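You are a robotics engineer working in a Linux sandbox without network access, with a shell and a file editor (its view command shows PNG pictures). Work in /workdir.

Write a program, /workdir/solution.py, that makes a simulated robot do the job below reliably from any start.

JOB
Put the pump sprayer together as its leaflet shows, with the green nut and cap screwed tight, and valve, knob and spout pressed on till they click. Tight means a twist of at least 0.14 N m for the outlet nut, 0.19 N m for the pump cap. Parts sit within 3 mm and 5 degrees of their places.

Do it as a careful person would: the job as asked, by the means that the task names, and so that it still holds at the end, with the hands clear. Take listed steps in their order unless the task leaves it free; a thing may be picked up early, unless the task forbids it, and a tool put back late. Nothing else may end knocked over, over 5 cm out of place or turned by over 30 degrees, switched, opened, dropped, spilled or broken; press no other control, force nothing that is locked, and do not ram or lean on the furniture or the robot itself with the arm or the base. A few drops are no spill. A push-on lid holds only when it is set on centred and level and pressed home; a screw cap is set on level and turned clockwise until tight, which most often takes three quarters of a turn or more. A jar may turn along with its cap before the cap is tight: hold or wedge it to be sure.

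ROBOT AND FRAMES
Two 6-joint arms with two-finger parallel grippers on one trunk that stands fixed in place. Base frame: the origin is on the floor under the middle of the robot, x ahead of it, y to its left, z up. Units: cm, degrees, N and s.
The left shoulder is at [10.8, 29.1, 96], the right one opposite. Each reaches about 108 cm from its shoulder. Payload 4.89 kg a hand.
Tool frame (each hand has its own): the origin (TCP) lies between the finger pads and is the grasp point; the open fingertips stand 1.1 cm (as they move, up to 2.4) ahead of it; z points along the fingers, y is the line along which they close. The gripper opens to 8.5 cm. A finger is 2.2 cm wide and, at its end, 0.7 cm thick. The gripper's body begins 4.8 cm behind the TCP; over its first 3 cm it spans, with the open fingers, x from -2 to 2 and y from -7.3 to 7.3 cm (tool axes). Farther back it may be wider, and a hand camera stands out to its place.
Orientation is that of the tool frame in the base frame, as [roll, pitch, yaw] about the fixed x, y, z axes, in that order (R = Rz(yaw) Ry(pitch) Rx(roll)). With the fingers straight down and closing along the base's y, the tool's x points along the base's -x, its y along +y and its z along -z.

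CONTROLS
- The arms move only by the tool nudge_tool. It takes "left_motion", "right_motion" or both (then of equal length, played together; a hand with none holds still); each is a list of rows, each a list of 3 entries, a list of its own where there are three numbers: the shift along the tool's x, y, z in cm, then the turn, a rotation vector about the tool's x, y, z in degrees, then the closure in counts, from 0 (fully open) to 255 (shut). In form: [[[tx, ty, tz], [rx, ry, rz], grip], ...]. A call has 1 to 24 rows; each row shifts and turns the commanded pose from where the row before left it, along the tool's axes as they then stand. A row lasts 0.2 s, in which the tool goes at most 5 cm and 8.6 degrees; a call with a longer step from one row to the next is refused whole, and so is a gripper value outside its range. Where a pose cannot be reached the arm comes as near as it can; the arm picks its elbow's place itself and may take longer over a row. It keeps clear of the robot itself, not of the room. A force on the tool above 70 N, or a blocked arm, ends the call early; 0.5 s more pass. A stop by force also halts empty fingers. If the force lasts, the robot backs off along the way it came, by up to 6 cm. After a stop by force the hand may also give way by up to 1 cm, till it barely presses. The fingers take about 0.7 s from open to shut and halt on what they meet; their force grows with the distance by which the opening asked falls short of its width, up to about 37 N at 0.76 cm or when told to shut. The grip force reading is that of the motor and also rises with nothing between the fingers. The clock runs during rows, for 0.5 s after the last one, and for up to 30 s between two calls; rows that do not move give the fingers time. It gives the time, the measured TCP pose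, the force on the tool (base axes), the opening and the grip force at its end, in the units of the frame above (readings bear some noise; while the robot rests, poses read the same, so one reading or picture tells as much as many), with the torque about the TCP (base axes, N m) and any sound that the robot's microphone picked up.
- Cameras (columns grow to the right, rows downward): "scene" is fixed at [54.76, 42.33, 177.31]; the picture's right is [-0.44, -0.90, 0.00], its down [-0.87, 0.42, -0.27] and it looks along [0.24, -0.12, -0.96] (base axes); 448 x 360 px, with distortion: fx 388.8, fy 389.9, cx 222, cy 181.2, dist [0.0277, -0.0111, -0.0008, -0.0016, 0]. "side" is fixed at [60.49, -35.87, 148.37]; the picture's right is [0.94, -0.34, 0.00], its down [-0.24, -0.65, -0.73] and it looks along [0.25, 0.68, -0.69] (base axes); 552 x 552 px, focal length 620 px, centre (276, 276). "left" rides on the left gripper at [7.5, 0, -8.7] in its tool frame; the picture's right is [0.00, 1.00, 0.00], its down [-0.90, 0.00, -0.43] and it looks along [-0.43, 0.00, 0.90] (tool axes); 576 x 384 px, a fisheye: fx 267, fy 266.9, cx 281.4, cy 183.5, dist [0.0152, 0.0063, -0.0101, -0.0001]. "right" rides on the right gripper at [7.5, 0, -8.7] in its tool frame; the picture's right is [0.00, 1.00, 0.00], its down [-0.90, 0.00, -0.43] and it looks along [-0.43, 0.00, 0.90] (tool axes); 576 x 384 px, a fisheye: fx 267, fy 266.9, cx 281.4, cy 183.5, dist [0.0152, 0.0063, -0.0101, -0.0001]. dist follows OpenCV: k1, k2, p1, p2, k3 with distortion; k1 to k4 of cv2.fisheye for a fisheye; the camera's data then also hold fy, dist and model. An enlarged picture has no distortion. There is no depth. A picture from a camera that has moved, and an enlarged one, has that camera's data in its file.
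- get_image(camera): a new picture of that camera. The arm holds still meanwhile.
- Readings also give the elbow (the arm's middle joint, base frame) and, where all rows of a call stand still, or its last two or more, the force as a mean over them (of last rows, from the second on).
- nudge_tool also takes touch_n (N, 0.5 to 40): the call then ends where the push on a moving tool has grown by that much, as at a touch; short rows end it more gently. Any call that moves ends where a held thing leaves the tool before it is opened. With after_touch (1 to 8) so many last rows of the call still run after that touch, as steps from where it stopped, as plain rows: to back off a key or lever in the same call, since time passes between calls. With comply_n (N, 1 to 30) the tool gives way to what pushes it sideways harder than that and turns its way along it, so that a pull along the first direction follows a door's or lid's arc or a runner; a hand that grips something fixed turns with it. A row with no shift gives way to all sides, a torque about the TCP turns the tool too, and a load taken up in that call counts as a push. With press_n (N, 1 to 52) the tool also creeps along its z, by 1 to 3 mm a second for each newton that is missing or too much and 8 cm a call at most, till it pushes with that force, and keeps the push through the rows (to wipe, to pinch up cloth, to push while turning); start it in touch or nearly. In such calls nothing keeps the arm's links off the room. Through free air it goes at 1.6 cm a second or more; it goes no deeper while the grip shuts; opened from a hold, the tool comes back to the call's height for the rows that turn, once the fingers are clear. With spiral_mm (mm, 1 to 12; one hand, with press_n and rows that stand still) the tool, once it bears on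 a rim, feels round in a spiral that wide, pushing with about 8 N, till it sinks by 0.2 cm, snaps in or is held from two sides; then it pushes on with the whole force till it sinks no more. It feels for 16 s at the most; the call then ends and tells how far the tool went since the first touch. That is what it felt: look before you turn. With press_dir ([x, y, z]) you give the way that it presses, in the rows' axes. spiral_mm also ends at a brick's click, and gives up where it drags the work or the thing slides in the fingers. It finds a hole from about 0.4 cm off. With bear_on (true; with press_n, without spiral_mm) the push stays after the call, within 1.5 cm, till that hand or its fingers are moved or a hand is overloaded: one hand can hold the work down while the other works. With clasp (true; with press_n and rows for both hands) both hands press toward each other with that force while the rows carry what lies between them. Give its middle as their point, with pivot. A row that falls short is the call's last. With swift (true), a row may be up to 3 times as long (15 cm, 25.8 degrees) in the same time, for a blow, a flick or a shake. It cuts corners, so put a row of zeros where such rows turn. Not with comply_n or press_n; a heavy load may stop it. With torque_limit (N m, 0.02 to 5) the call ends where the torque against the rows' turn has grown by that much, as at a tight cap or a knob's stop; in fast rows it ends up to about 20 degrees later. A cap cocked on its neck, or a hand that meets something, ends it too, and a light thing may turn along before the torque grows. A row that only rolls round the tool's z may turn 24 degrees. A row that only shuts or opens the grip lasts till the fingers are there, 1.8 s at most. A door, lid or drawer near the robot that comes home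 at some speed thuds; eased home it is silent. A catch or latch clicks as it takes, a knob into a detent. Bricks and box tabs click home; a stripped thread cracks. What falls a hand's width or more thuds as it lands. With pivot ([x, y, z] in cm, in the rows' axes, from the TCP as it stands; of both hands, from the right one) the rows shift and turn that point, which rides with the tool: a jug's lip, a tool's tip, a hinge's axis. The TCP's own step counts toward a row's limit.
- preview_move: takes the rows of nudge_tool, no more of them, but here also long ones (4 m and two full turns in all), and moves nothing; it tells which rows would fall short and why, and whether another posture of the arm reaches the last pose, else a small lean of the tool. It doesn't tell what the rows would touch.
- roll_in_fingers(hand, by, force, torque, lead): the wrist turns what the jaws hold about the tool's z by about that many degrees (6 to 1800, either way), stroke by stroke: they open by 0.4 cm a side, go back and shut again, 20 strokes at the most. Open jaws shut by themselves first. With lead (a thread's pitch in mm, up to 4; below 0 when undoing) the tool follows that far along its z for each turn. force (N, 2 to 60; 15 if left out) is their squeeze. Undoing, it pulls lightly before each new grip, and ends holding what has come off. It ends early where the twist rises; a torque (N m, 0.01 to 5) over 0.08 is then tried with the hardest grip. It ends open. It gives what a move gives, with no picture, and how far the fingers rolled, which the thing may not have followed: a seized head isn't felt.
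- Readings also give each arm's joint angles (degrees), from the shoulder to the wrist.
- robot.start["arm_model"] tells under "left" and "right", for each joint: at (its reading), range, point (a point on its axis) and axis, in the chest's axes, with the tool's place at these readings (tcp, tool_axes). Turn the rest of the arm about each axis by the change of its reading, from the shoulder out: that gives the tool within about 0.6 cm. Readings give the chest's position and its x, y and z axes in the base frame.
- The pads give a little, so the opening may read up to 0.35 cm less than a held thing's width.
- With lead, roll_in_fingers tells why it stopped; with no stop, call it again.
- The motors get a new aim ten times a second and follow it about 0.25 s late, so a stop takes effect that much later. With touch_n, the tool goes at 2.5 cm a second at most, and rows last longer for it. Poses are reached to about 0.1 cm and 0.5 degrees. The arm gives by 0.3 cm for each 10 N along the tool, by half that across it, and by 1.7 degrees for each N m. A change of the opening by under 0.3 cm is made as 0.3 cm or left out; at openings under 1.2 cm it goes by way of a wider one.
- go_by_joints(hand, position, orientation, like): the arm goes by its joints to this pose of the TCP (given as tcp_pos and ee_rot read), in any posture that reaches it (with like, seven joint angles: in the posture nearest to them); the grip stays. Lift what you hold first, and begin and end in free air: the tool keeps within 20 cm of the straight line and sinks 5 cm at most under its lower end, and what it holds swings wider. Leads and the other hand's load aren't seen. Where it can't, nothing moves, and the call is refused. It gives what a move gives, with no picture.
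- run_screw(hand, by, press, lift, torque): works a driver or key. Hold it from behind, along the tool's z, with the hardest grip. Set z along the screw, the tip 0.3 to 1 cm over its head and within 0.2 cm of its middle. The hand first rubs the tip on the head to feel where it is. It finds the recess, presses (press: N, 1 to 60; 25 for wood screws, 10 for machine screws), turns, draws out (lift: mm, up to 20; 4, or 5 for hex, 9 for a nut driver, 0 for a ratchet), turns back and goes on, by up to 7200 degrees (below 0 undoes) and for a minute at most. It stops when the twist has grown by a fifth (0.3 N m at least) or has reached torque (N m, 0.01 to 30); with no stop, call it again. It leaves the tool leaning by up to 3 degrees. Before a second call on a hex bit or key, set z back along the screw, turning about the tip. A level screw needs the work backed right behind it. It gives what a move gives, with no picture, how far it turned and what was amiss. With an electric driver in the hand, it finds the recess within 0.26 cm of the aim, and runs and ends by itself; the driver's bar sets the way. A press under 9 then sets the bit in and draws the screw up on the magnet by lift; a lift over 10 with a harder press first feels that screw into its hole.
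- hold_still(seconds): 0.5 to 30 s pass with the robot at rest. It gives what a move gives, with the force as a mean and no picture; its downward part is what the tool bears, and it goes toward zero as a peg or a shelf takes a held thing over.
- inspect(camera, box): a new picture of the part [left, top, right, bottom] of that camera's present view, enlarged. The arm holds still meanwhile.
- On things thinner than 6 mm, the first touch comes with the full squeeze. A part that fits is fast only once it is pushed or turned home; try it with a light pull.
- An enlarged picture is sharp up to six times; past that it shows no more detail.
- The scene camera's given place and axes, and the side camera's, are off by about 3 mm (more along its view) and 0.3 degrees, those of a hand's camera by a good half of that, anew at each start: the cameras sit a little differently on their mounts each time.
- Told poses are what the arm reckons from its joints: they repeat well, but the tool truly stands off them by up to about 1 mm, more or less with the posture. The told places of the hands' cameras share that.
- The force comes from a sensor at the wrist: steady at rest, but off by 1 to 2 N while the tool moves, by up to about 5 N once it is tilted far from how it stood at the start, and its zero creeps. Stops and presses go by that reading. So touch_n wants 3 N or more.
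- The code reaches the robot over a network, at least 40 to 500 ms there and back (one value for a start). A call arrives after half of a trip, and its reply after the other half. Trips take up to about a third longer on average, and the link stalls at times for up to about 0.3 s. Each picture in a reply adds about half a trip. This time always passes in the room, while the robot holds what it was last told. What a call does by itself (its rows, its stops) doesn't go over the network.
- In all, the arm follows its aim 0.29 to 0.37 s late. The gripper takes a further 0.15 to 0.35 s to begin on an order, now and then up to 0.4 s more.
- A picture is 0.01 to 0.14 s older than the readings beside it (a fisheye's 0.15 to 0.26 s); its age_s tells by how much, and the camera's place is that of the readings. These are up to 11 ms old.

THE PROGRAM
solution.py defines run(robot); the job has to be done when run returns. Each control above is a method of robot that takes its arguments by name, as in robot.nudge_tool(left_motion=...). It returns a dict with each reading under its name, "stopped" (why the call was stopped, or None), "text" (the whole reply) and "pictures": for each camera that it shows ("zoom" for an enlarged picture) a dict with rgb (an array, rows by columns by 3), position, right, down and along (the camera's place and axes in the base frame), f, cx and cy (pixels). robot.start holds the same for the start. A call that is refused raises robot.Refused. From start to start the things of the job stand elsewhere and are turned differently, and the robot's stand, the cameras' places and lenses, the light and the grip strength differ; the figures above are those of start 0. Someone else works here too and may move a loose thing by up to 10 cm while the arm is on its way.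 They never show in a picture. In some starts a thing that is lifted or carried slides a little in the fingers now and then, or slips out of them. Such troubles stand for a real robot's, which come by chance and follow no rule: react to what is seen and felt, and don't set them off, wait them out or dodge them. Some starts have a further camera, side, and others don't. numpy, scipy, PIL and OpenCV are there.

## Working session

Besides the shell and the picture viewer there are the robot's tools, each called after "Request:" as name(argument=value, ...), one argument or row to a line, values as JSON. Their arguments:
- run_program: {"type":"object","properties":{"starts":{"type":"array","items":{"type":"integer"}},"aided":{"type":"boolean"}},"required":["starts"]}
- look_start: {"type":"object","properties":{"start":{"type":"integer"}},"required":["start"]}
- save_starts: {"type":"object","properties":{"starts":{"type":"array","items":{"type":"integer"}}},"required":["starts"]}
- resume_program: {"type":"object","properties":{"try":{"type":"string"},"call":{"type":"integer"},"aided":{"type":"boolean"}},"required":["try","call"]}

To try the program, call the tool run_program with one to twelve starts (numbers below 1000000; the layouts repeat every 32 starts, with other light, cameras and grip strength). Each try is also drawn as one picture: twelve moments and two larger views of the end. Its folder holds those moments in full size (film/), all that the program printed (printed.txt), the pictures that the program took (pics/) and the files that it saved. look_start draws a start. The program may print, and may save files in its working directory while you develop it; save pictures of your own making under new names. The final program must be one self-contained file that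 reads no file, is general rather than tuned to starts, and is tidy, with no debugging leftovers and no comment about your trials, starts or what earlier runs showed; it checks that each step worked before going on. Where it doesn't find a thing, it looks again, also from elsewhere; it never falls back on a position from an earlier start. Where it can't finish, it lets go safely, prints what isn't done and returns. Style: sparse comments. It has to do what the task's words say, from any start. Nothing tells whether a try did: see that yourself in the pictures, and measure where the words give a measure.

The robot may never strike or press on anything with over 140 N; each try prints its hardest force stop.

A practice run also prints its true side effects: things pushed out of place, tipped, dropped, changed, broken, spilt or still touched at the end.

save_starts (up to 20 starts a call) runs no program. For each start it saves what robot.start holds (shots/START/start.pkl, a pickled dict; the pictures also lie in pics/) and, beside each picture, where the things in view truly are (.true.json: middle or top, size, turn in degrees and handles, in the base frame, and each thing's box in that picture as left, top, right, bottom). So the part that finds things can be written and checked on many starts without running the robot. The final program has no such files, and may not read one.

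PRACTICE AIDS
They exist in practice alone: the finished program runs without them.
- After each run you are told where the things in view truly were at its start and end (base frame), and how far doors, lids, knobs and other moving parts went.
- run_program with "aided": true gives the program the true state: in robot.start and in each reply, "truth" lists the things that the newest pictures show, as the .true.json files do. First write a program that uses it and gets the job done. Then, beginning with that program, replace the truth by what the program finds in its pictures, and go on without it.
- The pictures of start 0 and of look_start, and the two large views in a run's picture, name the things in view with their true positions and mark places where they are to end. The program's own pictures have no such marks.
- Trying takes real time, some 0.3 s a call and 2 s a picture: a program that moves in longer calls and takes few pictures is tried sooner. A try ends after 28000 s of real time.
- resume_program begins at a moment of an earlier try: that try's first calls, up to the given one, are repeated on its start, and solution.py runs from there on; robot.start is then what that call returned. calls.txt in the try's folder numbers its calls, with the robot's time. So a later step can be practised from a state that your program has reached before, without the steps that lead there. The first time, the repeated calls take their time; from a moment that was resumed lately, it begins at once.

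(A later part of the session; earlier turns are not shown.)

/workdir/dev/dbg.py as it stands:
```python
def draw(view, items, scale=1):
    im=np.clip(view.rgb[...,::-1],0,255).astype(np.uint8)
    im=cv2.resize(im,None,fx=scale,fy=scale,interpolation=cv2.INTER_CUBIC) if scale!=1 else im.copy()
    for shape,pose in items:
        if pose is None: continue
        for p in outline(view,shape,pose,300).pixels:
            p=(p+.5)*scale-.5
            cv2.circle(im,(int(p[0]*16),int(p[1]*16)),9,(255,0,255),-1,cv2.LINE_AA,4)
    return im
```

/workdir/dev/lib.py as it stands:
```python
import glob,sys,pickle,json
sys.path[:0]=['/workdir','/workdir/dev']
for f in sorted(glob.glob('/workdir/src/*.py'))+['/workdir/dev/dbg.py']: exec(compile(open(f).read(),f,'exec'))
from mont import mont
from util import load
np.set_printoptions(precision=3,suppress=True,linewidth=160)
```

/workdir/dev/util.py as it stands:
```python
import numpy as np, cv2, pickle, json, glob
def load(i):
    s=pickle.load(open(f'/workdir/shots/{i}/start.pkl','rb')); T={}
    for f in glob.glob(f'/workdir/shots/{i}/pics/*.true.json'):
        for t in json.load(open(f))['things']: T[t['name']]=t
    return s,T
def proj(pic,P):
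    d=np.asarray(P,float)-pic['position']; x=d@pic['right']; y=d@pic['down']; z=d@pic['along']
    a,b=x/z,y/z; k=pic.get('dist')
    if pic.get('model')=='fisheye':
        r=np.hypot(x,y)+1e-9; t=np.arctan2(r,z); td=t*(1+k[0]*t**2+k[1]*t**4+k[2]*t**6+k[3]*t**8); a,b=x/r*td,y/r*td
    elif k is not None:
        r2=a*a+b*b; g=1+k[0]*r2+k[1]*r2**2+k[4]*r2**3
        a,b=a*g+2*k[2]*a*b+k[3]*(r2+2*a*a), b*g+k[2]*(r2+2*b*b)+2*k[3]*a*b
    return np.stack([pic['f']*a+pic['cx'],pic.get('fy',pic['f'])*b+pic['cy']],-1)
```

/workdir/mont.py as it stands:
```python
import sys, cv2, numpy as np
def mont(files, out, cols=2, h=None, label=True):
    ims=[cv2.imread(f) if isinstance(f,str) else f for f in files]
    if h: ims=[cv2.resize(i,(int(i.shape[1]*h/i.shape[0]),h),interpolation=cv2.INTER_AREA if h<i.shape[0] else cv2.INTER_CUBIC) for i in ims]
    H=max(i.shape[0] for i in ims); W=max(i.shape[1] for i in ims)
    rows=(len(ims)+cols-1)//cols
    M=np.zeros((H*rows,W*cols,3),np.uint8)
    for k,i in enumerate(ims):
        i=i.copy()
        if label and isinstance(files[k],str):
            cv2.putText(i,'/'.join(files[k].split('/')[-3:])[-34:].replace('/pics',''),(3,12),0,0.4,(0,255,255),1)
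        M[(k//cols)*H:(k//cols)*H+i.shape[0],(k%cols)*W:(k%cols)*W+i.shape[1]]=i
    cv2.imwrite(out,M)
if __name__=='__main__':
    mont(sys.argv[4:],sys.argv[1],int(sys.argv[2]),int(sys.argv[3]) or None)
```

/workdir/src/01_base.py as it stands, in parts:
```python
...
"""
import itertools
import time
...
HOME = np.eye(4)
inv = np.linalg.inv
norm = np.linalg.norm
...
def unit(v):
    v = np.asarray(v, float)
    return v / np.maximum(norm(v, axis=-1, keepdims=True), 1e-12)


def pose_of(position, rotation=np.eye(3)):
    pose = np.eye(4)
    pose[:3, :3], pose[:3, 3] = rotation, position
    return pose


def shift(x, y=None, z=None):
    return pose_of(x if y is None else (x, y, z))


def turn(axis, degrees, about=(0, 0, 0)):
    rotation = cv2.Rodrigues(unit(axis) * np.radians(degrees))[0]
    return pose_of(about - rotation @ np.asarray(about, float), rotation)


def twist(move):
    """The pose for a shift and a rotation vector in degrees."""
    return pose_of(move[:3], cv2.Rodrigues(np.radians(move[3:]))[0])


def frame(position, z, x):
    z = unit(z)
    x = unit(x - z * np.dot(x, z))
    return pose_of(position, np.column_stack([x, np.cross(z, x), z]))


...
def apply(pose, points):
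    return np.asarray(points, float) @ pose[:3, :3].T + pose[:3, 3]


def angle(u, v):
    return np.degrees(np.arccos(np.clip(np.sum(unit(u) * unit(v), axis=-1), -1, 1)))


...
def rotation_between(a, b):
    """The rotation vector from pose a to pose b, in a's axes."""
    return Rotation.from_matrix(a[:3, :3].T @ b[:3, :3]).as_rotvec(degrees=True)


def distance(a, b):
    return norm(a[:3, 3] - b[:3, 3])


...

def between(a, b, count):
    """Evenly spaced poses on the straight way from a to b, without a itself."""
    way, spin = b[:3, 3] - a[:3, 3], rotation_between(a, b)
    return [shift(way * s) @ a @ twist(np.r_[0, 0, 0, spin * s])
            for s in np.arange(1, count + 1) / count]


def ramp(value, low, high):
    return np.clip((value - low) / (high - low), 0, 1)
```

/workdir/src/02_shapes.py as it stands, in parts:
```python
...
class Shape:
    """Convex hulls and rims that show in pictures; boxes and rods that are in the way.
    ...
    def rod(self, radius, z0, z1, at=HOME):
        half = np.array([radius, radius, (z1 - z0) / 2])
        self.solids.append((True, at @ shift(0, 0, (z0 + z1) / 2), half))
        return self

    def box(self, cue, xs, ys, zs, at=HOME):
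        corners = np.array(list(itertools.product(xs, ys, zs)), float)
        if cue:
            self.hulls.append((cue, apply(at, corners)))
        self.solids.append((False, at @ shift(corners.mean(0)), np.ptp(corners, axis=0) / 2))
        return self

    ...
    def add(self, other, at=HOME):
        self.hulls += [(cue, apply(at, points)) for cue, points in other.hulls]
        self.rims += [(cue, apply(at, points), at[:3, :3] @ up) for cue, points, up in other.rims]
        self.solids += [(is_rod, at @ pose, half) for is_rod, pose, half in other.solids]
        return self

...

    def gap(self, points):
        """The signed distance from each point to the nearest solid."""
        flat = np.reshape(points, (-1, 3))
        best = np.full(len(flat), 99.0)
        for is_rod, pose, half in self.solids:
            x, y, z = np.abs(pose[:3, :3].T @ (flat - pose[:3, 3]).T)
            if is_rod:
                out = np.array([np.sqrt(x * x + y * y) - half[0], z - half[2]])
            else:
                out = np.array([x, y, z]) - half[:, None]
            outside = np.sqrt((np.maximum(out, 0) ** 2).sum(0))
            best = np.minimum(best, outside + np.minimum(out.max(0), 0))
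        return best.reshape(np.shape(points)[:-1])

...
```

View /workdir/start0/pics/000_scene.png

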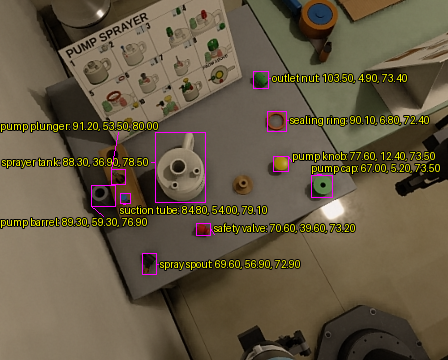

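View /workdir/start0/pics/000_side.png

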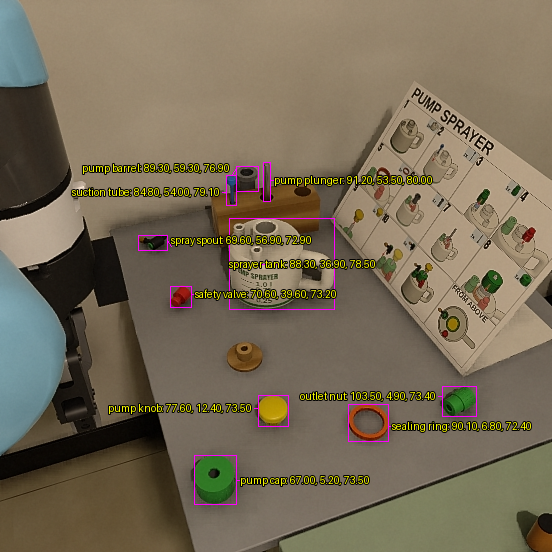

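```bash
cd /workdir && python3 - <<'E'
exec(open('/workdir/dev/lib.py').read())
for i in range(16):
    s,T=load(i)
    print(i, list(s['pictures']), s['pictures']['scene']['position'], s['pictures']['scene']['rgb'].shape)
    print('   ', ' | '.join('%s %.0f,%.0f y%.0f t%.0f'%(n.split()[-1],*t['centre'][:2],t['yaw'],t.get('tilt',0)) for n,t in T.items()))
s,T=load(0)
print({k:v for k,v in s.items() if k not in('pictures','text')})
print(s['text'])
E
```

```text
0 ['scene', 'right', 'left', 'side'] [ 54.76  42.33 177.31] (360, 448, 3)
    tank 88,37 y-37 t0 | tube 85,54 y-95 t0 | ring 90,7 y-141 t0 | barrel 89,59 y7 t0 | plunger 91,54 y-95 t0 | nut 104,5 y-76 t90 | valve 71,40 y-138 t90 | cap 67,5 y177 t0 | knob 78,12 y-14 t0 | spout 70,57 y-61 t90
1 ['scene', 'right', 'left', 'side'] [ 31.93  32.59 171.87] (360, 448, 3)
    tank 82,31 y-176 t0 | tube 72,45 y-64 t0 | ring 61,9 y44 t0 | barrel 79,54 y-47 t0 | plunger 78,48 y-64 t0 | nut 79,-2 y-157 t90 | valve 58,36 y19 t90 | cap 84,19 y163 t0 | knob 60,18 y-111 t0 | spout 67,-1 y-151 t90 | rest 67,19 y-90 t0
2 ['scene', 'right', 'left', 'side'] [ 46.2   21.17 170.18] (360, 448, 3)
    tank 75,38 y-97 t0 | tube 63,55 y-90 t0 | ring 77,10 y-95 t0 | barrel 65,63 y-178 t0 | plunger 70,55 y-90 t0 | nut 57,20 y48 t90 | valve 88,40 y89 t90 | cap 71,22 y-100 t0 | knob 85,22 y-77 t0 | spout 65,5 y39 t90 | block 70,55 y-90 t0 | rest 62,29 y-90 t0
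3 ['scene', 'right', 'left', 'side'] [ 59.65  10.94 177.24] (360, 448, 3)
    tank 81,30 y-35 t0 | tube 80,46 y-83 t0 | ring 65,29 y-8 t0 | barrel 63,38 y131 t0 | plunger 86,47 y-83 t0 | nut 83,10 y-68 t90 | valve 85,0 y-161 t90 | cap 66,5 y-134 t0 | knob 66,-3 y126 t0 | spout 75,6 y-67 t90 | rest 72,19 y-90 t0
4 ['scene', 'right', 'left', 'side'] [ 60.26  -3.56 170.91] (360, 448, 3)
    tank 72,-36 y-74 t0 | tube 78,-20 y-131 t0 | ring 46,-42 y5 t0 | barrel 94,-32 y-47 t0 | plunger 82,-24 y-131 t0 | nut 55,-62 y40 t90 | valve 67,-58 y-132 t90 | cap 60,-25 y165 t0 | knob 63,-51 y-155 t0 | spout 54,-48 y90 t90
5 ['scene', 'right', 'left', 'side'] [ 40.1   38.01 178.8 ] (360, 448, 3)
    tank 76,26 y-98 t0 | tube 63,44 y-84 t0 | ring 59,32 y-27 t0 | barrel 65,53 y-10 t0 | plunger 69,45 y-84 t0 | nut 80,10 y107 t90 | valve 52,14 y-162 t90 | cap 54,43 y162 t0 | knob 87,51 y-125 t0 | spout 63,-0 y-92 t90 | rest 62,19 y-90 t0 | block 69,45 y-84 t0
6 ['scene', 'right', 'left', 'side'] [ 38.65  28.18 172.21] (360, 448, 3)
    tank 76,30 y-35 t0 | tube 74,50 y-108 t0 | ring 59,31 y93 t0 | barrel 60,26 y23 t0 | plunger 80,48 y-108 t0 | nut 71,-3 y-116 t90 | valve 86,5 y4 t90 | cap 64,10 y20 t0 | knob 90,13 y77 t0 | spout 60,36 y67 t90 | rest 67,19 y-90 t0
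7 ['scene', 'right', 'left', 'side'] [ 50.78   3.33 176.23] (360, 448, 3)
    tank 82,33 y-2 t0 | tube 69,47 y-94 t0 | ring 95,4 y3 t0 | barrel 93,51 y144 t0 | plunger 76,47 y-94 t0 | nut 68,32 y51 t90 | valve 64,12 y-89 t90 | cap 77,-3 y-101 t0 | knob 89,12 y-116 t0 | spout 72,4 y9 t90 | block 75,47 y-94 t0
8 ['scene', 'right', 'left', 'side'] [ 41.08  30.63 170.44] (360, 448, 3)
    tank 83,44 y-21 t0 | tube 70,58 y-79 t0 | ring 80,9 y-6 t0 | barrel 65,44 y-150 t0 | plunger 76,60 y-79 t0 | nut 63,12 y-7 t90 | valve 86,26 y175 t90 | cap 64,30 y96 t0 | knob 77,16 y87 t0 | spout 62,20 y50 t90 | block 76,60 y-79 t0
9 ['scene', 'right', 'left', 'side'] [ 47.04  20.78 173.76] (360, 448, 3)
    tank 80,34 y-41 t0 | tube 63,51 y-73 t0 | ring 89,5 y-7 t0 | barrel 88,54 y-110 t0 | plunger 69,53 y-73 t0 | nut 67,16 y39 t90 | valve 60,27 y-89 t90 | cap 73,5 y100 t0 | knob 79,18 y165 t0 | spout 57,35 y-61 t90 | block 69,53 y-73 t0 | rest 67,24 y-90 t0
10 ['scene', 'right', 'left', 'side'] [ 52.52  28.59 213.94] (360, 448, 3)
    tank 92,38 y3 t0 | tube 84,54 y-83 t0 | ring 85,5 y121 t0 | barrel 98,17 y158 t0 | plunger 91,55 y-83 t0 | nut 106,11 y-160 t90 | valve 77,40 y-59 t90 | cap 81,13 y91 t0 | knob 72,23 y69 t0 | spout 99,8 y123 t90
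11 ['scene', 'right', 'left', 'side'] [ 28.03  21.34 224.98] (360, 448, 3)
    tank 76,40 y-35 t0 | tube 65,56 y-93 t0 | ring 59,21 y12 t0 | barrel 89,55 y-58 t0 | plunger 72,56 y-93 t0 | nut 80,8 y-46 t90 | valve 76,20 y36 t90 | cap 88,16 y-59 t0 | knob 82,25 y125 t0 | spout 62,38 y-99 t90 | leaflet 73,-41 y90 t0 | block 72,56 y-93 t0 | rest 67,29 y-90 t0
12 ['scene', 'right', 'left', 'side'] [ 36.62  25.85 208.16] (360, 448, 3)
    tank 88,35 y81 t0 | tube 73,51 y-62 t0 | ring 82,7 y-59 t0 | barrel 86,20 y-36 t0 | plunger 79,54 y-62 t0 | nut 64,21 y-169 t90 | valve 72,6 y-18 t90 | cap 72,16 y81 t0 | knob 64,44 y-3 t0 | spout 82,7 y153 t93 | block 79,54 y-62 t0
13 ['scene', 'right', 'left', 'side'] [ 45.31   1.67 172.22] (360, 448, 3)
    tank 84,27 y-94 t0 | tube 72,50 y-92 t0 | ring 67,9 y-175 t0 | barrel 71,56 y-111 t0 | plunger 78,50 y-92 t0 | nut 91,11 y-84 t90 | valve 94,3 y-148 t90 | cap 63,38 y-96 t0 | knob 78,10 y109 t0 | spout 63,24 y24 t90 | block 78,50 y-92 t0 | rest 72,24 y-90 t0
14 ['scene', 'right', 'left', 'side'] [ 30.82 -18.78 171.76] (360, 448, 3)
    tank 72,-20 y-65 t0 | tube 74,4 y-154 t0 | ring 70,-39 y-49 t0 | barrel 86,-8 y-37 t0 | plunger 77,-2 y-154 t0 | nut 58,-55 y-48 t90 | valve 49,-24 y28 t90 | cap 56,-12 y-149 t0 | knob 62,-31 y171 t0 | spout 59,-41 y150 t90 | rest 58,-23 y-135 t0
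15 ['scene', 'right', 'left', 'side'] [ 39.46  19.34 171.36] (360, 448, 3)
    tank 74,35 y3 t0 | tube 62,49 y-88 t0 | ring 78,19 y-157 t0 | barrel 75,56 y25 t0 | plunger 69,49 y-88 t0 | nut 87,8 y63 t90 | valve 59,20 y147 t90 | cap 62,12 y-39 t0 | knob 76,8 y-155 t0 | spout 76,22 y40 t66 | block 69,49 y-88 t0 | rest 67,24 y-90 t0
{'stopped': None, 't': 0.0, 'left_tcp_pos': [42.83, 41.29, 109.54], 'left_ee_rot': [180.0, 0.0, 179.9], 'left_force': [0.0, 0.0, 0.0], 'left_torque': [0.0, 0.0, 0.0], 'left_finger_gap': 8.51, 'left_grip_force': 0.1, 'left_joint angles': [-20.2, -20.4, 0.0, 113.5, 93.0, 90.0, -20.3], 'left_elbow': [-7.7, 36.21, 135.83], 'right_tcp_pos': [56.0, -0.39, 107.44], 'right_ee_rot': [179.9, 0.0, 179.9], 'right_force': [0.0, 0.0, 0.0], 'right_torque': [0.0, 0.0, 0.0], 'right_finger_gap': 8.51, 'right_grip_force': 0.0, 'right_joint angles': [27.9, 20.2, 0.0, 76.0, 96.2, 89.9, 27.9], 'right_elbow': [18.59, -34.48, 135.88], 'chest position': [0.01, 0.0, 95.98], 'chest axes': [[1.0, -0.0004, 0.0], [0.0004, 1.0, 0.0], [0.0, 0.0, 1.0]], 'arm_model': {'left': {'at': [-20.24, -20.43, 0.0, 113.47, 93.04, 89.99, -20.28], 'range': [[-170.0, 170.0], [-95.0, 112.0], [0.0, 0.0], [2.0, 164.0], [-66.0, 273.0], [-170.0, 170.0], [-175.0, 175.0]], 'point': [[6.0, 42.0, 0.0], [10.77, 29.05, 0.0], [10.77, 29.05, 0.0], [-7.68, 36.21, 39.83], [29.05, 49.75, 37.75], [33.44, 37.84, 37.75], [42.83, 41.29, 27.75]], 'axis': [[0.0, 0.0, -1.0], [-0.3459, 0.9383, 0.0], [0.0, 0.0, 0.0], [-0.3459, 0.9383, 0.0], [0.3459, -0.9383, 0.0], [0.9383, 0.3459, 0.0], [0.0, 0.0001, 1.0]], 'slides': [False, False, False, False, False, False, False], 'tcp': [42.83, 41.29, 13.55], 'tool_axes': [[-1.0, 0.0007, 0.0], [0.0007, 1.0, -0.0001], [0.0, -0.0001, -1.0]]}, 'right': {'at': [27.88, 20.21, 0.0, 76.01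, 96.25, 89.94, 27.91], 'range': [[-170.0, 170.0], [-95.0, 112.0], [0.0, 0.0], [2.0, 164.0], [-66.0, 273.0], [-170.0, 170.0], [-175.0, 175.0]], 'point': [[6.0, -42.0, 0.0], [-0.45, -29.8, 0.0], [-0.45, -29.8, 0.0], [18.65, -34.52, 39.88], [53.1, -16.3, 35.64], [47.16, -5.07, 35.64], [56.0, -0.38, 25.64]], 'axis': [[0.0, 0.0, 1.0], [-0.4676, 0.884, 0.0], [0.0, 0.0, 0.0], [-0.4676, 0.884, 0.0], [0.4676, -0.884, 0.0], [-0.884, -0.4676, -0.0005], [-0.0001, 0.0011, -1.0]], 'slides': [False, False, False, False, False, False, False], 'tcp': [56.0, -0.37, 11.44], 'tool_axes': [[-1.0, 0.0006, 0.0001], [0.0006, 1.0, 0.0011], [-0.0001, 0.0011, -1.0]]}}}
t: 0.0
left_tcp_pos: [42.83, 41.29, 109.54]
left_ee_rot: [180.0, 0.0, 179.9]
left_force: [0.0, 0.0, 0.0]
left_torque: [0.0, 0.0, 0.0]
left_finger_gap: 8.51
left_grip_force: 0.1
left_joint angles: [-20.2, -20.4, 0.0, 113.5, 93.0, 90.0, -20.3]
left_elbow: [-7.7, 36.21, 135.83]
right_tcp_pos: [56.0, -0.39, 107.44]
right_ee_rot: [179.9, 0.0, 179.9]
right_force: [0.0, 0.0, 0.0]
right_torque: [0.0, 0.0, 0.0]
right_finger_gap: 8.51
right_grip_force: 0.0
right_joint angles: [27.9, 20.2, 0.0, 76.0, 96.2, 89.9, 27.9]
right_elbow: [18.59, -34.48, 135.88]
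chest position: [0.01, 0.0, 95.98]
chest axes: [[1.0, -0.0004, 0.0], [0.0004, 1.0, 0.0], [0.0, 0.0, 1.0]]
```

```bash
cd /workdir && python3 - <<'E'
exec(open('/workdir/dev/lib.py').read())
for i in range(16):
    s,T=load(i)
    print(i, s['left_tcp_pos'],s['left_ee_rot'],s['left_elbow'],'|',s['right_tcp_pos'],s['right_ee_rot'],s['right_elbow'],s['chest position'], s['chest axes'][0])
mont([load(i)[0]['pictures']['scene']['rgb'][...,::-1] for i in range(16)],'tmp/a.png',4,0)
print({k:v for k,v in s['pictures']['scene'].items() if k!='rgb'})
E
cat runs/006_start8/printed.txt | head -30; cat solution.py | tail -30
```

```text
0 [42.83, 41.29, 109.54] [180.0, 0.0, 179.9] [-7.7, 36.21, 135.83] | [56.0, -0.39, 107.44] [179.9, 0.0, 179.9] [18.59, -34.48, 135.88] [0.01, 0.0, 95.98] [1.0, -0.0004, 0.0]
1 [39.17, 40.08, 104.44] [-180.0, 0.0, -180.0] [-10.89, 34.9, 134.32] | [55.8, -4.99, 103.9] [-180.0, 0.0, -180.0] [17.0, -36.29, 136.71] [-0.0, -0.02, 96.02] [1.0, -0.0004, 0.0]
2 [55.75, 54.89, 103.37] [180.0, 0.0, 179.9] [8.1, 42.42, 138.49] | [55.99, 2.12, 105.45] [-180.0, 0.0, 180.0] [20.02, -33.21, 135.19] [-0.03, -0.0, 95.99] [1.0, -0.0004, 0.0]
3 [44.44, 34.13, 101.07] [180.0, 0.1, 179.9] [-4.31, 39.79, 137.19] | [55.97, -2.3, 103.41] [179.9, 0.0, 179.9] [18.29, -35.11, 136.09] [0.0, -0.0, 96.01] [1.0, -0.0004, 0.0]
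4 [46.69, -8.32, 105.59] [-179.9, 0.1, 180.0] [16.9, 32.29, 135.9] | [35.09, -48.65, 110.71] [180.0, 0.0, -179.9] [-10.9, -27.2, 132.1] [0.01, -0.0, 96.01] [1.0, 0.0, 0.0]
5 [36.56, 42.52, 104.06] [-180.0, 0.0, 179.9] [-12.81, 31.59, 132.69] | [55.85, 3.65, 103.68] [-180.0, 0.0, 179.9] [20.8, -32.32, 134.71] [-0.0, -0.0, 96.0] [1.0, -0.0004, 0.0]
6 [44.1, 45.61, 108.17] [179.9, 0.0, 179.9] [-5.5, 35.62, 136.39] | [55.96, -2.8, 104.1] [179.9, 0.0, 179.9] [18.0, -35.4, 136.2] [0.01, 0.01, 96.0] [1.0, -0.0004, 0.0]
7 [47.85, 38.28, 108.1] [180.0, 0.0, -180.0] [-2.61, 39.19, 137.49] | [54.88, -11.34, 109.89] [179.9, 0.0, 179.9] [12.51, -39.1, 137.89] [0.01, -0.01, 96.0] [1.0, -0.0004, 0.0]
8 [46.06, 49.7, 104.62] [-179.9, 0.1, -179.9] [-2.09, 36.5, 137.42] | [55.94, -4.4, 106.1] [-180.0, 0.0, 179.9] [16.98, -36.21, 136.7] [0.01, -0.0, 95.99] [1.0, -0.0004, 0.0]
9 [51.27, 50.72, 103.95] [180.0, -0.1, -180.0] [3.1, 39.6, 138.3] | [56.01, 1.13, 103.93] [180.0, 0.0, 179.9] [19.8, -33.6, 135.3] [-0.0, 0.01, 95.99] [1.0, -0.0004, 0.0]
10 [38.16, 41.06, 110.42] [180.0, 0.0, -180.0] [-12.11, 33.6, 133.49] | [47.44, 1.06, 111.04] [-180.0, 0.0, -180.0] [13.2, -36.39, 137.5] [0.01, 0.01, 96.01] [1.0, -0.0004, 0.0]
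11 [49.02, 46.69, 104.47] [179.9, -0.1, 179.9] [0.0, 38.51, 137.9] | [44.02, -45.6, 101.67] [-180.0, -0.1, 179.9] [-4.41, -36.2, 136.82] [0.01, -0.04, 95.99] [1.0, -0.0004, 0.0]
12 [53.66, 49.8, 110.13] [180.0, 0.0, 179.9] [4.0, 40.29, 138.41] | [55.88, -3.84, 108.78] [179.9, 0.0, 179.9] [16.8, -36.19, 136.7] [-0.01, -0.0, 95.99] [1.0, -0.0004, 0.0]
13 [61.33, 44.29, 110.33] [-180.0, -0.1, 179.9] [10.68, 42.7, 138.19] | [55.9, -3.64, 107.13] [179.9, 0.0, 179.9] [17.12, -36.0, 136.58] [0.03, 0.01, 95.98] [1.0, -0.0004, 0.0]
14 [47.39, 1.1, 110.03] [-179.9, 0.0, -180.0] [12.1, 37.51, 137.79] | [48.89, -41.89, 107.77] [180.0, 0.0, -180.0] [-1.39, -38.8, 137.69] [-0.0, -0.0, 96.02] [1.0, 0.0, 0.0]
15 [43.37, 46.37, 106.75] [180.0, 0.1, 179.9] [-5.8, 35.01, 136.22] | [55.95, 3.12, 104.73] [-180.0, 0.0, 179.9] [20.38, -32.59, 134.92] [-0.01, -0.0, 95.99] [1.0, -0.0004, 0.0]
{'position': array([ 39.46,  19.34, 171.36]), 'right': array([ 0.266, -0.964,  0.   ]), 'down': array([-0.926, -0.256, -0.279]), 'along': array([ 0.269,  0.074, -0.96 ]), 'f': 375.2, 'cx': 222.0, 'cy': 181.2, 'fy': 376.3, 'dist': array([ 0.028, -0.011, -0.001, -0.002,  0.   ]), 'model': 'radial', 'age_s': 0.107}
go left 8 err [-0.01  0.04 -0.11] 0.48 None F [-0.5, 0.5, 0.7] q [-0.9, 28.6, 0.0, 75.3, 104.8, 90.9, -31.7] t 2.4 real 1.27
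(0.02, 0, 0) (0, 0, 0)
1 [74.98, 30.06, 99.88] [178.7, 0.4, 149.2] [-0.9, 28.5, 0.0, 75.4, 105.0, 90.9, -31.7]
1 [74.98, 30.06, 99.87] [178.7, 0.4, 149.2] [-0.9, 28.5, 0.0, 75.4, 105.0, 90.9, -31.7]
1 [74.98, 30.06, 99.87] [178.7, 0.4, 149.2] [-0.9, 28.5, 0.0, 75.4, 105.0, 90.9, -31.7]
1 [74.88, 30.03, 99.91] [178.7, 0.5, 149.2] [-0.9, 28.4, 0.0, 75.6, 105.1, 90.9, -31.7]
1 [74.87, 30.03, 99.89] [178.7, 0.4, 149.2] [-0.9, 28.4, 0.0, 75.6, 105.0, 90.9, -31.7]
1 [74.87, 30.03, 99.9] [178.7, 0.4, 149.2] [-0.9, 28.4, 0.0, 75.6, 105.0, 90.9, -31.7]
1 [74.88, 30.13, 99.9] [178.7, 0.4, 149.2] [-1.0, 28.3, 0.0, 75.7, 105.1, 90.9, -31.8]
1 [74.88, 30.13, 99.9] [178.7, 0.4, 149.2] [-1.0, 28.3, 0.0, 75.7, 105.1, 90.9, -31.7]
1 [74.88, 30.13, 99.9] [178.7, 0.4, 149.2] [-1.0, 28.3, 0.0, 75.7, 105.1, 90.9, -31.7]
1 [74.88, 30.13, 99.9] [178.7, 0.4, 149.2] [-1.0, 28.3, 0.0, 75.7, 105.1, 90.9, -31.7]
1 [74.77, 30.12, 99.92] [178.7, 0.5, 149.2] [-1.0, 28.2, 0.0, 75.9, 105.2, 90.9, -31.7]
1 [74.76, 30.12, 99.91] [178.7, 0.4, 149.2] [-1.0, 28.2, 0.0, 75.9, 105.1, 90.9, -31.7]
-1 [74.76, 30.12, 99.91] [178.7, 0.4, 149.2] [-1.0, 28.2, 0.0, 75.9, 105.1, 90.9, -31.7]
-1 [74.76, 30.12, 99.91] [178.7, 0.4, 149.2] [-1.0, 28.2, 0.0, 75.9, 105.1, 90.9, -31.7]
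-1 [74.86, 30.14, 99.89] [178.7, 0.4, 149.2] [-1.0, 28.3, 0.0, 75.7, 105.0, 90.9, -31.8]
-1 [74.86, 30.14, 99.91] [178.7, 0.4, 149.2] [-1.0, 28.3, 0.0, 75.7, 105.1, 90.9, -31.8]
-1 [74.86, 30.14, 99.9] [178.7, 0.4, 149.2] [-1.0, 28.3, 0.0, 75.7, 105.1, 90.9, -31.8]
-1 [74.86, 30.14, 99.9] [178.7, 0.4, 149.2] [-1.0, 28.3, 0.0, 75.7, 105.1, 90.9, -31.8]
-1 [74.86, 30.14, 99.9] [178.7, 0.4, 149.2] [-1.0, 28.3, 0.0, 75.7, 105.1, 90.9, -31.8]
-1 [74.86, 30.14, 99.9] [178.7, 0.4, 149.2] [-1.0, 28.3, 0.0, 75.7, 105.1, 90.9, -31.8]
-1 [74.96, 30.05, 99.89] [178.7, 0.4, 149.2] [-0.9, 28.5, 0.0, 75.4, 105.0, 90.9, -31.7]
-1 [74.96, 30.05, 99.91] [178.7, 0.4, 149.2] [-0.9, 28.5, 0.0, 75.4, 105.0, 90.9, -31.7]
-1 [74.96, 30.05, 99.9] [178.7, 0.4, 149.2] [-0.9, 28.5, 0.0, 75.4, 105.0, 90.9, -31.7]
-1 [74.96, 30.05, 99.9] [178.7, 0.4, 149.2] [-0.9, 28.5, 0.0, 75.4, 105.0, 90.9, -31.7]
(0, 0, 0.02) (0, 0, 0)
1 [74.96, 30.05, 99.9] [178.7, 0.4, 149.2] [-0.9, 28.5, 0.0, 75.4, 105.0, 90.9, -31.7]
1 [74.96, 30.05, 99.9] [178.7, 0.4, 149.2] [-0.9, 28.5, 0.0, 75.4, 105.0, 90.9, -31.7]
1 [74.96, 30.05, 99.9] [178.7, 0.4, 149.2] [-0.9, 28.5, 0.0, 75.4, 105.0, 90.9, -31.7]
            print('go',h,len(rows[i:i+24]),'err',np.round(p-p1,2),round(np.degrees(Rot.from_matrix(R.T@R1).magnitude()),2),s.r['stopped'],'F',s.r[h+'_force'],'q',s.r[h+'_joint angles'],'t',s.r['t'],'real',round(time.time()-t,2))
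            if s.r['stopped']: break
        return s.r
    def close(s,h,g):
        s.grip[h]=g; s.r=s.rb.nudge_tool(**{h+'_motion':[[[0,0,0],[0,0,0],g]]}); print('grip',g,s.r[h+'_finger_gap'],s.r[h+'_grip_force'],s.r[h+'_force'],s.r['t']); return s.r
    def zoom(s,h,target,half_deg,tag=''):
        p,R=pose(s.r,h); c=p+R@np.array([7.5,0,-8.7]); A=R@np.array([[0,1,0],[-.9028,0,-.4301],[-.4301,0,.9028]]).T
        v=A.T@(np.asarray(target)-c); th=np.arctan2(np.hypot(v[0],v[1]),v[2]); pic=s.rb.start['pictures'][h]
        d=unit(v[:2]+1e-9)*th*pic['f']+[pic['cx'],pic['cy']]; k=np.radians(half_deg)*pic['f']
        t=time.time()
        r=s.rb.inspect(camera=h,box=[int(d[0]-1.5*k),int(d[1]-k),int(d[0]+1.5*k),int(d[1]+k)])
        z=r['pictures']['zoom']; s.shots.append((tag,z,p,R))
        print('zoom',tag,d.round(),r['text'],{k:v for k,v in z.items() if k!='rgb'},z['rgb'].shape,round(time.time()-t,2))
        return z
    def view(s,h,target,dist,elev,az):
        # camera at this distance, elevation and azimuth from the target, target 8 deg above the picture's middle
        d=-np.array([np.cos(np.radians(elev))*np.cos(np.radians(az)),np.cos(np.radians(elev))*np.sin(np.radians(az)),np.sin(np.radians(elev))])
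        out=np.array([np.cos(np.radians(az)),np.sin(np.radians(az)),0])
        R=frame(d,out+np.array([0,0,-1.0])*0)@Rot.from_euler('y',17.5,degrees=True).as_matrix()
        return np.asarray(target)-d*dist-R@np.array([7.5,0,-8.7]),R
def run(robot):
    x=X(robot); h='left'
    R0=frame([0,0,-1],[-1,0,0])
    x.go(h,[75,30,100],frame([0.02,0.01,-1],[-1,0.6,0]))
    def nud(d,r=(0,0,0),n=0):
        x.r=robot.nudge_tool(left_motion=[[list(d),list(r),x.grip[h]]]); return x.r['left_tcp_pos'],x.r['left_ee_rot']
    for d,r in (((.02,0,0),(0,0,0)),((0,0,.02),(0,0,0)),((0,0,0),(0.1,0,0)),((0,0,0),(0,0,.1))):
        print(d,r)
        for s in (1,-1):
            for i in range(12): print(s,*nud(np.array(d)*s,np.array(r)*s),x.r['left_joint angles'])
```

View /workdir/tmp/a.png

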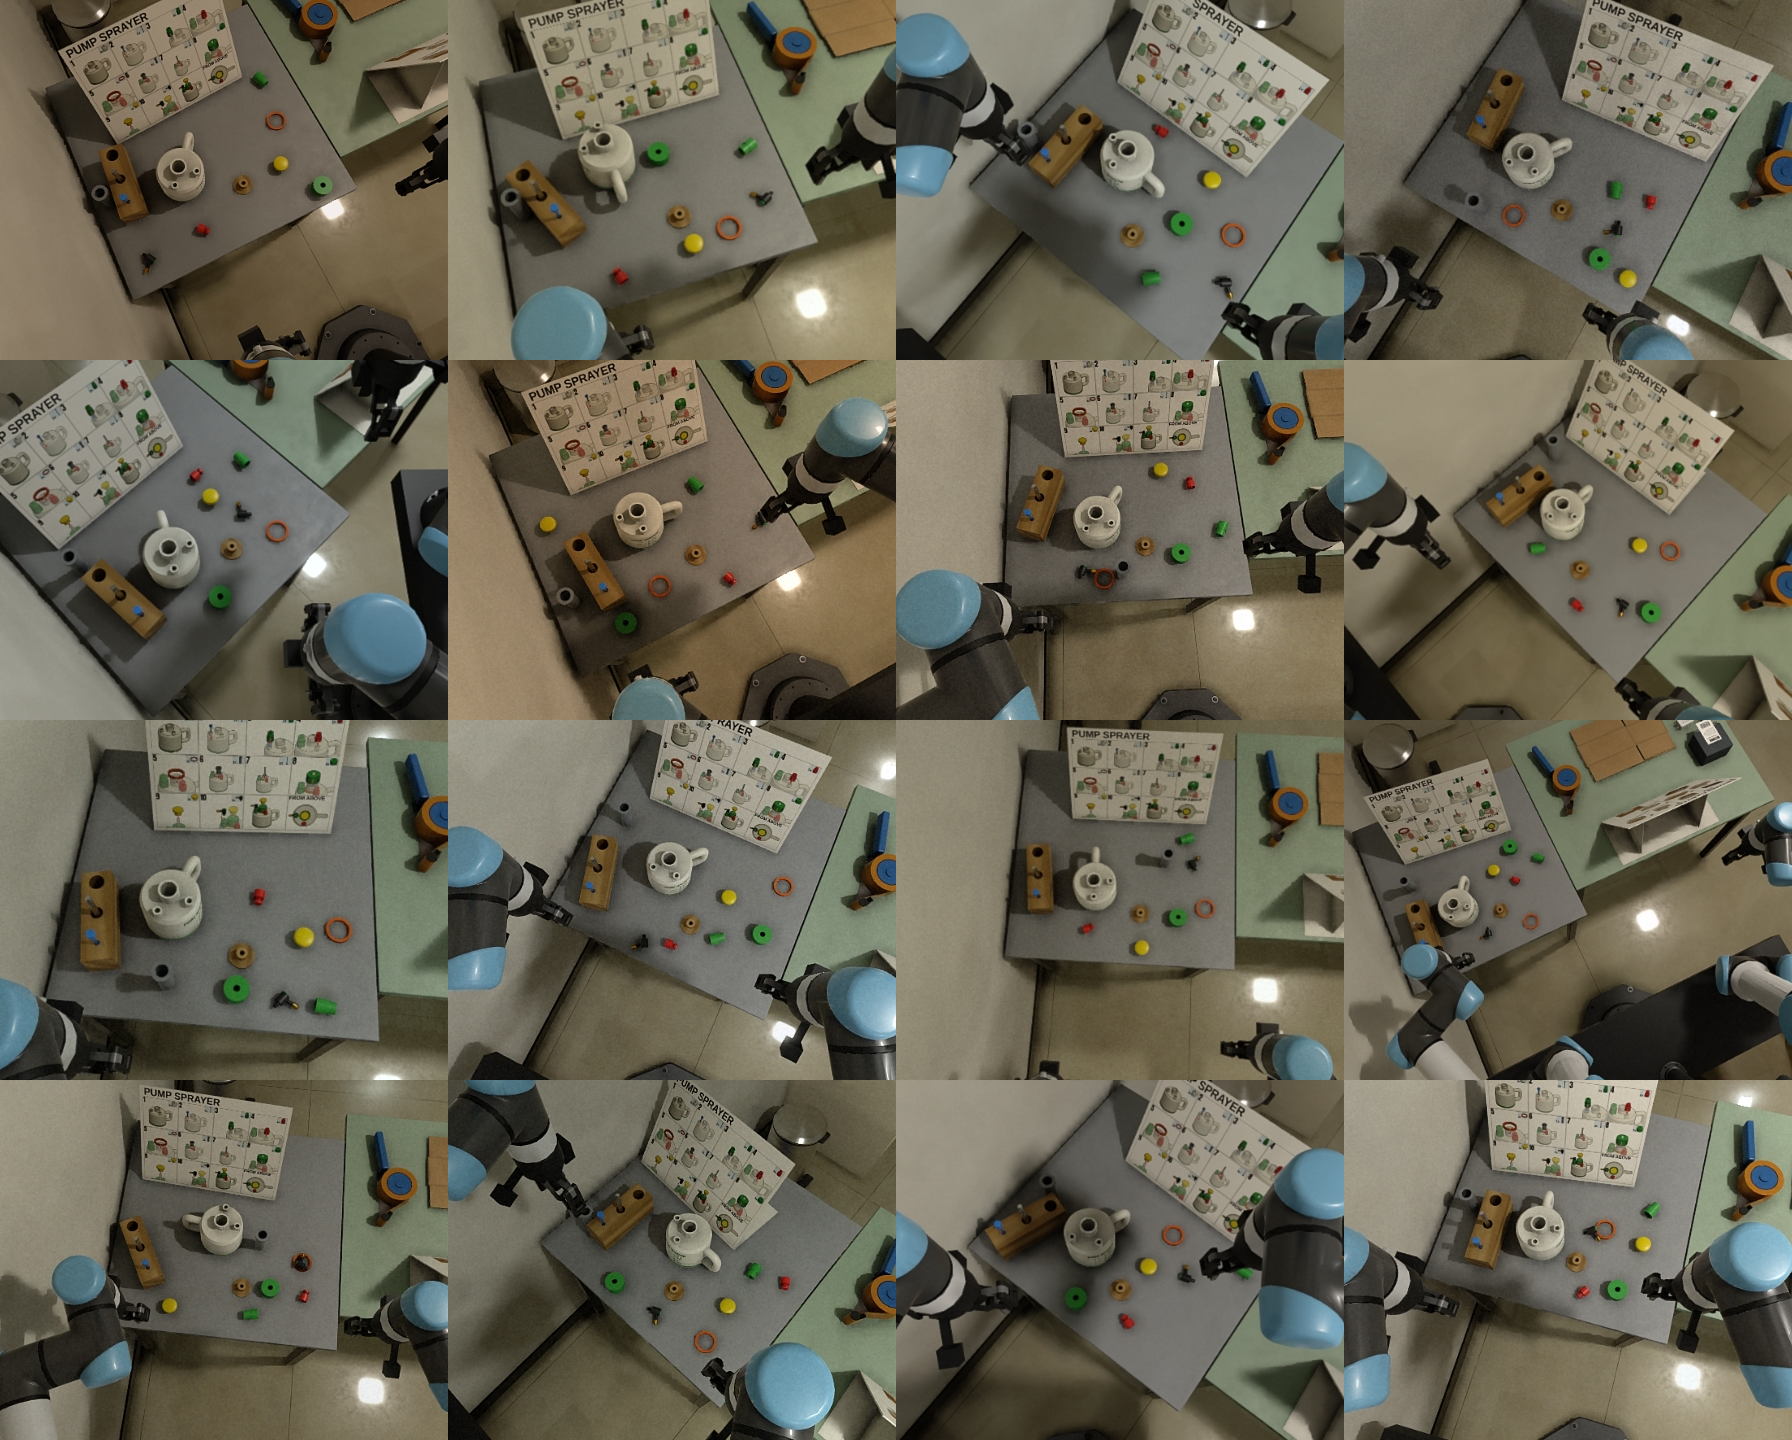

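```bash
cd /workdir && python3 - <<'E'
import re
s=open('src/02_shapes.py').read()
s=s.replace('''    def gap(self, points):''','''    def skin(self, spacing):
        """Points all over the solids."""
        points = []
        for is_rod, pose, half in self.solids:
            lines = [np.linspace(-h, h, int(np.ceil(2 * h / spacing)) + 1) for h in half]
            grid = np.array(list(itertools.product(*lines)))
            grid = grid[(np.abs(grid) > half - 1e-6).any(1)]
            if is_rod:
                grid[:, :2] = unit(grid[:, :2]) * np.abs(grid[:, :2]).max(1, keepdims=True)
            points.append(apply(pose, grid))
        return np.vstack(points)

    def gap(self, points):''')
open('src/02_shapes.py','w').write(s)
E
cat > src/04_arm.py <<'E'


# ---------------------------------------------------------------- the arm

UPPER_ARM, FOREARM, WRIST_SIDE, WRIST_OUT, HAND_LENGTH = 42.5, 39.2, 13.4, 10.0, 24.2
FULL_GAP = 8.5
CAMERA = frame((7.5, 0, -8.7), (-0.43, 0, 0.903), Y)

Posture = namedtuple('Posture', 'elbow wrist centre out across bend roll')


def fingertip(gap):
    """How far the fingertips stand ahead of the TCP at that opening."""
    return np.sqrt(32.66 - (gap / 2 - 0.58) ** 2) - 3.33


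def finger_shape(gap):
    shape, inner, tip = Shape(), gap / 2, fingertip(gap)
    for side in (HOME, turn(Z, 180)):
        shape.box(None, (-1.1, 1.1), (inner, inner + 0.7), (tip - 3.8, tip), side)
        shape.box(None, (-0.8, 0.8), (inner + 0.7, inner + 1.4), (tip - 4.2, tip - 0.6), side)
    return shape


def palm_shape(gap):
    shape, inner, tip = Shape(), gap / 2, fingertip(gap)
    for side in (HOME, turn(Z, 180)):
        shape.box(None, (-1.5, 1.5), (inner, inner + 3.2), (tip - 5.7, tip - 4.0), side)
        shape.box(None, (-2, 2), (inner, 6.1 + 0.15 * gap), (-9.5, tip - 5.7), side)
    shape.box(None, (-2, 2), (-4.2, 4.2), (-10.5, -4.8)).rod(3.8, -14, -8.4)
    shape.box(None, (-5.4, -2.9), (-1.8, 1.8), (-12.2, -8.4))
    return shape.box(None, (6.4, 10), (-2.2, 2.2), (-11.7, -8.4))


@functools.lru_cache(None)
def hand_points(gap):
    return np.vstack([finger_shape(gap).skin(0.75), palm_shape(gap).skin(2.0)])


class Arm:
    """One arm: where its links lie for a pose of the tool, and its moves."""

    def __init__(self, robot, side):
        self.robot, self.side = robot, side
        self.reading = robot.start
        self.base = np.add(robot.start['arm_model'][side]['point'][0], robot.start['chest position'])
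        self.offset = -WRIST_SIDE if side == 'left' else WRIST_SIDE
        self.aim = self.pose
        self.closure = round(255 * max(0, 1 - self.gap / FULL_GAP))

    def read(self, name):
        return np.array(self.reading[f'{self.side}_{name}'], float)

    @property
    def pose(self):
        rotation = Rotation.from_euler('xyz', self.read('ee_rot'), degrees=True)
        return pose_of(self.read('tcp_pos'), rotation.as_matrix())

    @property
    def gap(self):
        return float(self.read('finger_gap'))

    def posture(self, poses):
        poses = np.reshape(poses, (-1, 4, 4))
        x, y, z, position = poses[:, :3].transpose(2, 0, 1)
        centre = position - HAND_LENGTH * z
        away = centre - self.base
        pan = np.arctan2(away[:, 1], away[:, 0])
        pan -= np.arcsin(np.clip(self.offset / norm(away[:, :2], axis=1), -1, 1))
        ahead = np.stack([np.cos(pan), np.sin(pan), 0 * pan], 1)
        across = np.cross(Z, ahead)
        out = unit(np.cross(z, across))
        wrist = centre - WRIST_OUT * out - self.offset * across
        far, high = ((wrist - self.base) * ahead).sum(1), wrist[:, 2] - self.base[2]
        cosine = (far ** 2 + high ** 2 - UPPER_ARM ** 2 - FOREARM ** 2) / (2 * UPPER_ARM * FOREARM)
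        bend = np.arccos(np.clip(cosine, -1, 1))
        lift = np.arctan2(far, high) - np.arctan2(FOREARM * np.sin(bend),
                                                  UPPER_ARM + FOREARM * np.cos(bend))
        elbow = self.base + UPPER_ARM * (np.sin(lift)[:, None] * ahead + np.cos(lift)[:, None] * Z)
        roll = np.arctan2((y * out).sum(1), -(x * out).sum(1))
        return Posture(elbow, wrist, centre, out, across, np.degrees(bend), np.degrees(roll))

    def strain(self, poses):
        """A cost for each pose that grows toward the joints' limits, and is infinite past them."""
        poses = np.reshape(poses, (-1, 4, 4))
        posture = self.posture(poses)
        sideways = np.abs(angle(poses[:, :3, 2], posture.across) - 90)
        cost = (2 * ramp(posture.bend, 40, 10) ** 2 + ramp(posture.bend, 125, 150)
                + ramp(np.abs(posture.roll), 60, 165) ** 2 + ramp(sideways, 45, 65))
        within = ((posture.bend > 10) & (posture.bend < 150) & (np.abs(posture.roll) < 166)
                  & (sideways < 65))
        return np.where(within, cost, np.inf)

    def balls(self, poses):
        """Centres and radii of balls that hold the links, for each pose."""
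        poses = np.reshape(poses, (-1, 4, 4))
        posture = self.posture(poses)
        beside = self.offset * posture.across
        chains = ((poses[:, :3, 3] - 16 * poses[:, :3, 2], posture.centre, 3, 5.0),
                  (posture.centre, posture.wrist + beside, 3, 6.0),
                  (posture.wrist + beside, posture.wrist, 3, 6.8),
                  (posture.wrist, posture.elbow, 8, 5.5),
                  (posture.elbow, posture.elbow + beside, 3, 8.0))
        centres = [np.linspace(a, b, count, axis=1) for a, b, count, _ in chains]
        return np.hstack(centres), np.concatenate([[r] * count for *_, count, r in chains])

    def shape(self):
        pose = self.pose
        shape = Shape().add(finger_shape(self.gap), pose).add(palm_shape(self.gap), pose)
        centres, radii = self.balls(pose)
        for centre, radius in zip(centres[0], radii):
            shape.rod(radius, -radius, radius, shift(centre))
        return shape

    def rolled(self, pose, roll):
        """The pose turned about the tool's z till the last joint stands at that angle."""
        return pose @ turn(Z, roll - self.posture(pose).roll[0])

    def glide(self, a, b):
        """Poses from a to b on a straight way that keeps the last joint within its range."""
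        first, last = self.posture([a, b]).roll
        axis, lean = np.cross(a[:3, 2], b[:3, 2]) + 1e-9, angle(a[:3, 2], b[:3, 2])
        count = int(max(distance(a, b) / 4.5, abs(last - first) / 8, lean / 8)) + 1
        while True:
            poses = [self.rolled(shift((b - a)[:3, 3] * s) @ turn(axis, lean * s, a[:3, 3]) @ a,
                                 first + (last - first) * s) for s in np.arange(count + 1) / count]
            if max(norm(rotation_between(*pair)) for pair in zip(poses, poses[1:])) < 8.3:
                return poses[1:]
            count += 1

    def follow(self, poses, **options):
        """Moves through the poses, a row for each; tells why it stopped early, if it did."""
        for first in range(0, len(poses), 24):
            rows = []
            for pose in poses[first:first + 24]:
                rows.append([apply(inv(self.aim), pose[:3, 3]).tolist(),
                             rotation_between(self.aim, pose).tolist(), self.closure])
                self.aim = pose
            self.reading = self.robot.nudge_tool(**{f'{self.side}_motion': rows}, **options)
            if self.reading['stopped'] or 'press_n' in options:
                self.aim = self.pose
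                if self.reading['stopped']:
                    return self.reading['stopped']
        self.track()
        return None

    def track(self):
        """Corrects the reckoned aim by what the motors' rounding doesn't explain."""
        pose = self.pose
        error = np.r_[(pose - self.aim)[:3, 3], self.aim[:3, :3] @ rotation_between(self.aim, pose)]
        rounding = np.repeat([0.06, 0.35], 3)
        excess = twist(error - np.clip(error, -rounding, rounding))
        self.aim = pose_of(self.aim[:3, 3] + excess[:3, 3], excess[:3, :3] @ self.aim[:3, :3])

    def slide(self, goal, step=4.5, **options):
        return self.follow(straight(self.aim, goal, step), **options)

    def set_gap(self, gap):
        closure = int(np.clip(round(255 * (1 - gap / FULL_GAP)), 0, 255))
        if closure != self.closure:
            self.closure = closure
            self.follow([self.aim])

    def tuck(self):
        """Draws the hand up and in toward the shoulder, out of the scene camera's way."""
        spot = self.base + 36 * unit((self.aim[:3, 3] - self.base) * [1, 1, 0]) + 16 * Z
        return self.rolled(frame(spot, -Z, X), 0)
E
python3 - <<'E'
s=open('/workdir/src/01_base.py').read()
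s=s.replace('import itertools','import functools\nimport itertools')
s=s.replace('''def between(a, b, count):
    """Evenly spaced poses on the straight way from a to b, without a itself."""
    way, spin = b[:3, 3] - a[:3, 3], rotation_between(a, b)
''','''def straight(a, b, step=4.5):
    """Evenly spaced poses on the straight way from a to b, without a itself."""
    way, spin = b[:3, 3] - a[:3, 3], rotation_between(a, b)
    count = int(max(norm(way) / step, norm(spin) / 8.3)) + 1
''')
open('/workdir/src/01_base.py','w').write(s)
E
python3 - <<'E'
exec(open('/workdir/dev/lib.py').read())
class R: pass
for i in (0,4,11):
    r=R(); r.start=load(i)[0]
    for side in ('left','right'):
        a=Arm(r,side); p=a.posture(a.pose)
        print(side,r.start[side+'_joint angles'],p.bend,p.roll,p.elbow+a.offset/13.4*13.8*p.across,r.start[side+'_elbow'],a.strain(a.pose), a.posture(a.tuck()).bend,a.tuck()[:3,3], len(a.glide(a.pose,a.tuck())))
        print(a.posture(a.rolled(a.pose,33)).roll)
print(len(hand_points(4.0)))
E
```

```text
left [-20.2, -20.4, 0.0, 113.5, 93.0, 90.0, -20.3] [113.459] [20.333] [[ -3.145  23.918 135.804]] [-7.7, 36.21, 135.83] [0.] [110.716] [ 42.003  41.306 111.98 ] 3
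[33.]
right [27.9, 20.2, 0.0, 76.0, 96.2, 89.9, 27.9] [76.053] [27.95] [[ 12.515 -22.955 135.876]] [18.59, -34.48, 135.88] [0.] [110.716] [ 33.679 -18.969 111.98 ] 7
[33.]
left [39.1, 20.0, 0.0, 79.0, 99.1, 90.0, 39.1] [79.077] [-39.09] [[  8.589  22.125 135.948]] [16.9, 32.29, 135.9] [0.] [110.716] [ 28.643  14.004 112.01 ] 7
[33.]
right [-39.6, -31.9, 0.0, 117.7, 85.8, 90.0, -39.6] [117.769] [-39.673] [[ -2.501 -17.062 132.098]] [-10.9, -27.2, 132.1] [0.] [110.716] [ 41.104 -50.025 112.01 ] 5
[33.]
left [-24.2, -9.4, 0.0, 113.0, 103.6, 90.1, -24.3] [113.003] [24.339] [[  5.372  26.539 137.924]] [0.0, 38.51, 137.9] [0.] [110.716] [ 41.794  45.895 111.99 ] 4
[33.]
right [-25.9, -16.2, 0.0, 122.4, 106.2, 90.0, -25.9] [122.37] [-25.77] [[  1.363 -24.449 136.803]] [-4.41, -36.2, 136.82] [0.] [110.716] [ 41.853 -45.397 111.99 ] 4
[33.]
558
```

```bash
cd /workdir && cat > build.sh <<'E'
#!/bin/bash
# usage: build.sh [dev files...]  -> solution.py
cd /workdir; cat src/*.py "$@" > solution.py; python3 -m py_compile solution.py && wc -l solution.py
E
chmod +x build.sh
cat > dev/gather.py <<'E'

import pickle
def run(robot):
    arms=[Arm(robot,s) for s in ('left','right')]
    for a in arms:
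        print(a.follow(a.glide(a.aim,a.tuck())), a.pose[:3,3].round(1))
    out={'start':robot.start,'readings':[a.reading for a in arms],'tiles':[]}
    h,w=robot.start['pictures']['scene']['rgb'].shape[:2]
    for j in range(3):
        for i in range(3):
            box=[round(i*(w-160)/2),round(j*(h-128)/2)]; box+=[box[0]+160,box[1]+128]
            r=robot.inspect(camera='scene',box=box)
            out['tiles'].append(r)
    print(r['text'][:300], r['pictures']['zoom']['rgb'].shape)
    pickle.dump(out,open('survey.pkl','wb'))
E
./build.sh dev/gather.py
```

```text
698 solution.py
```

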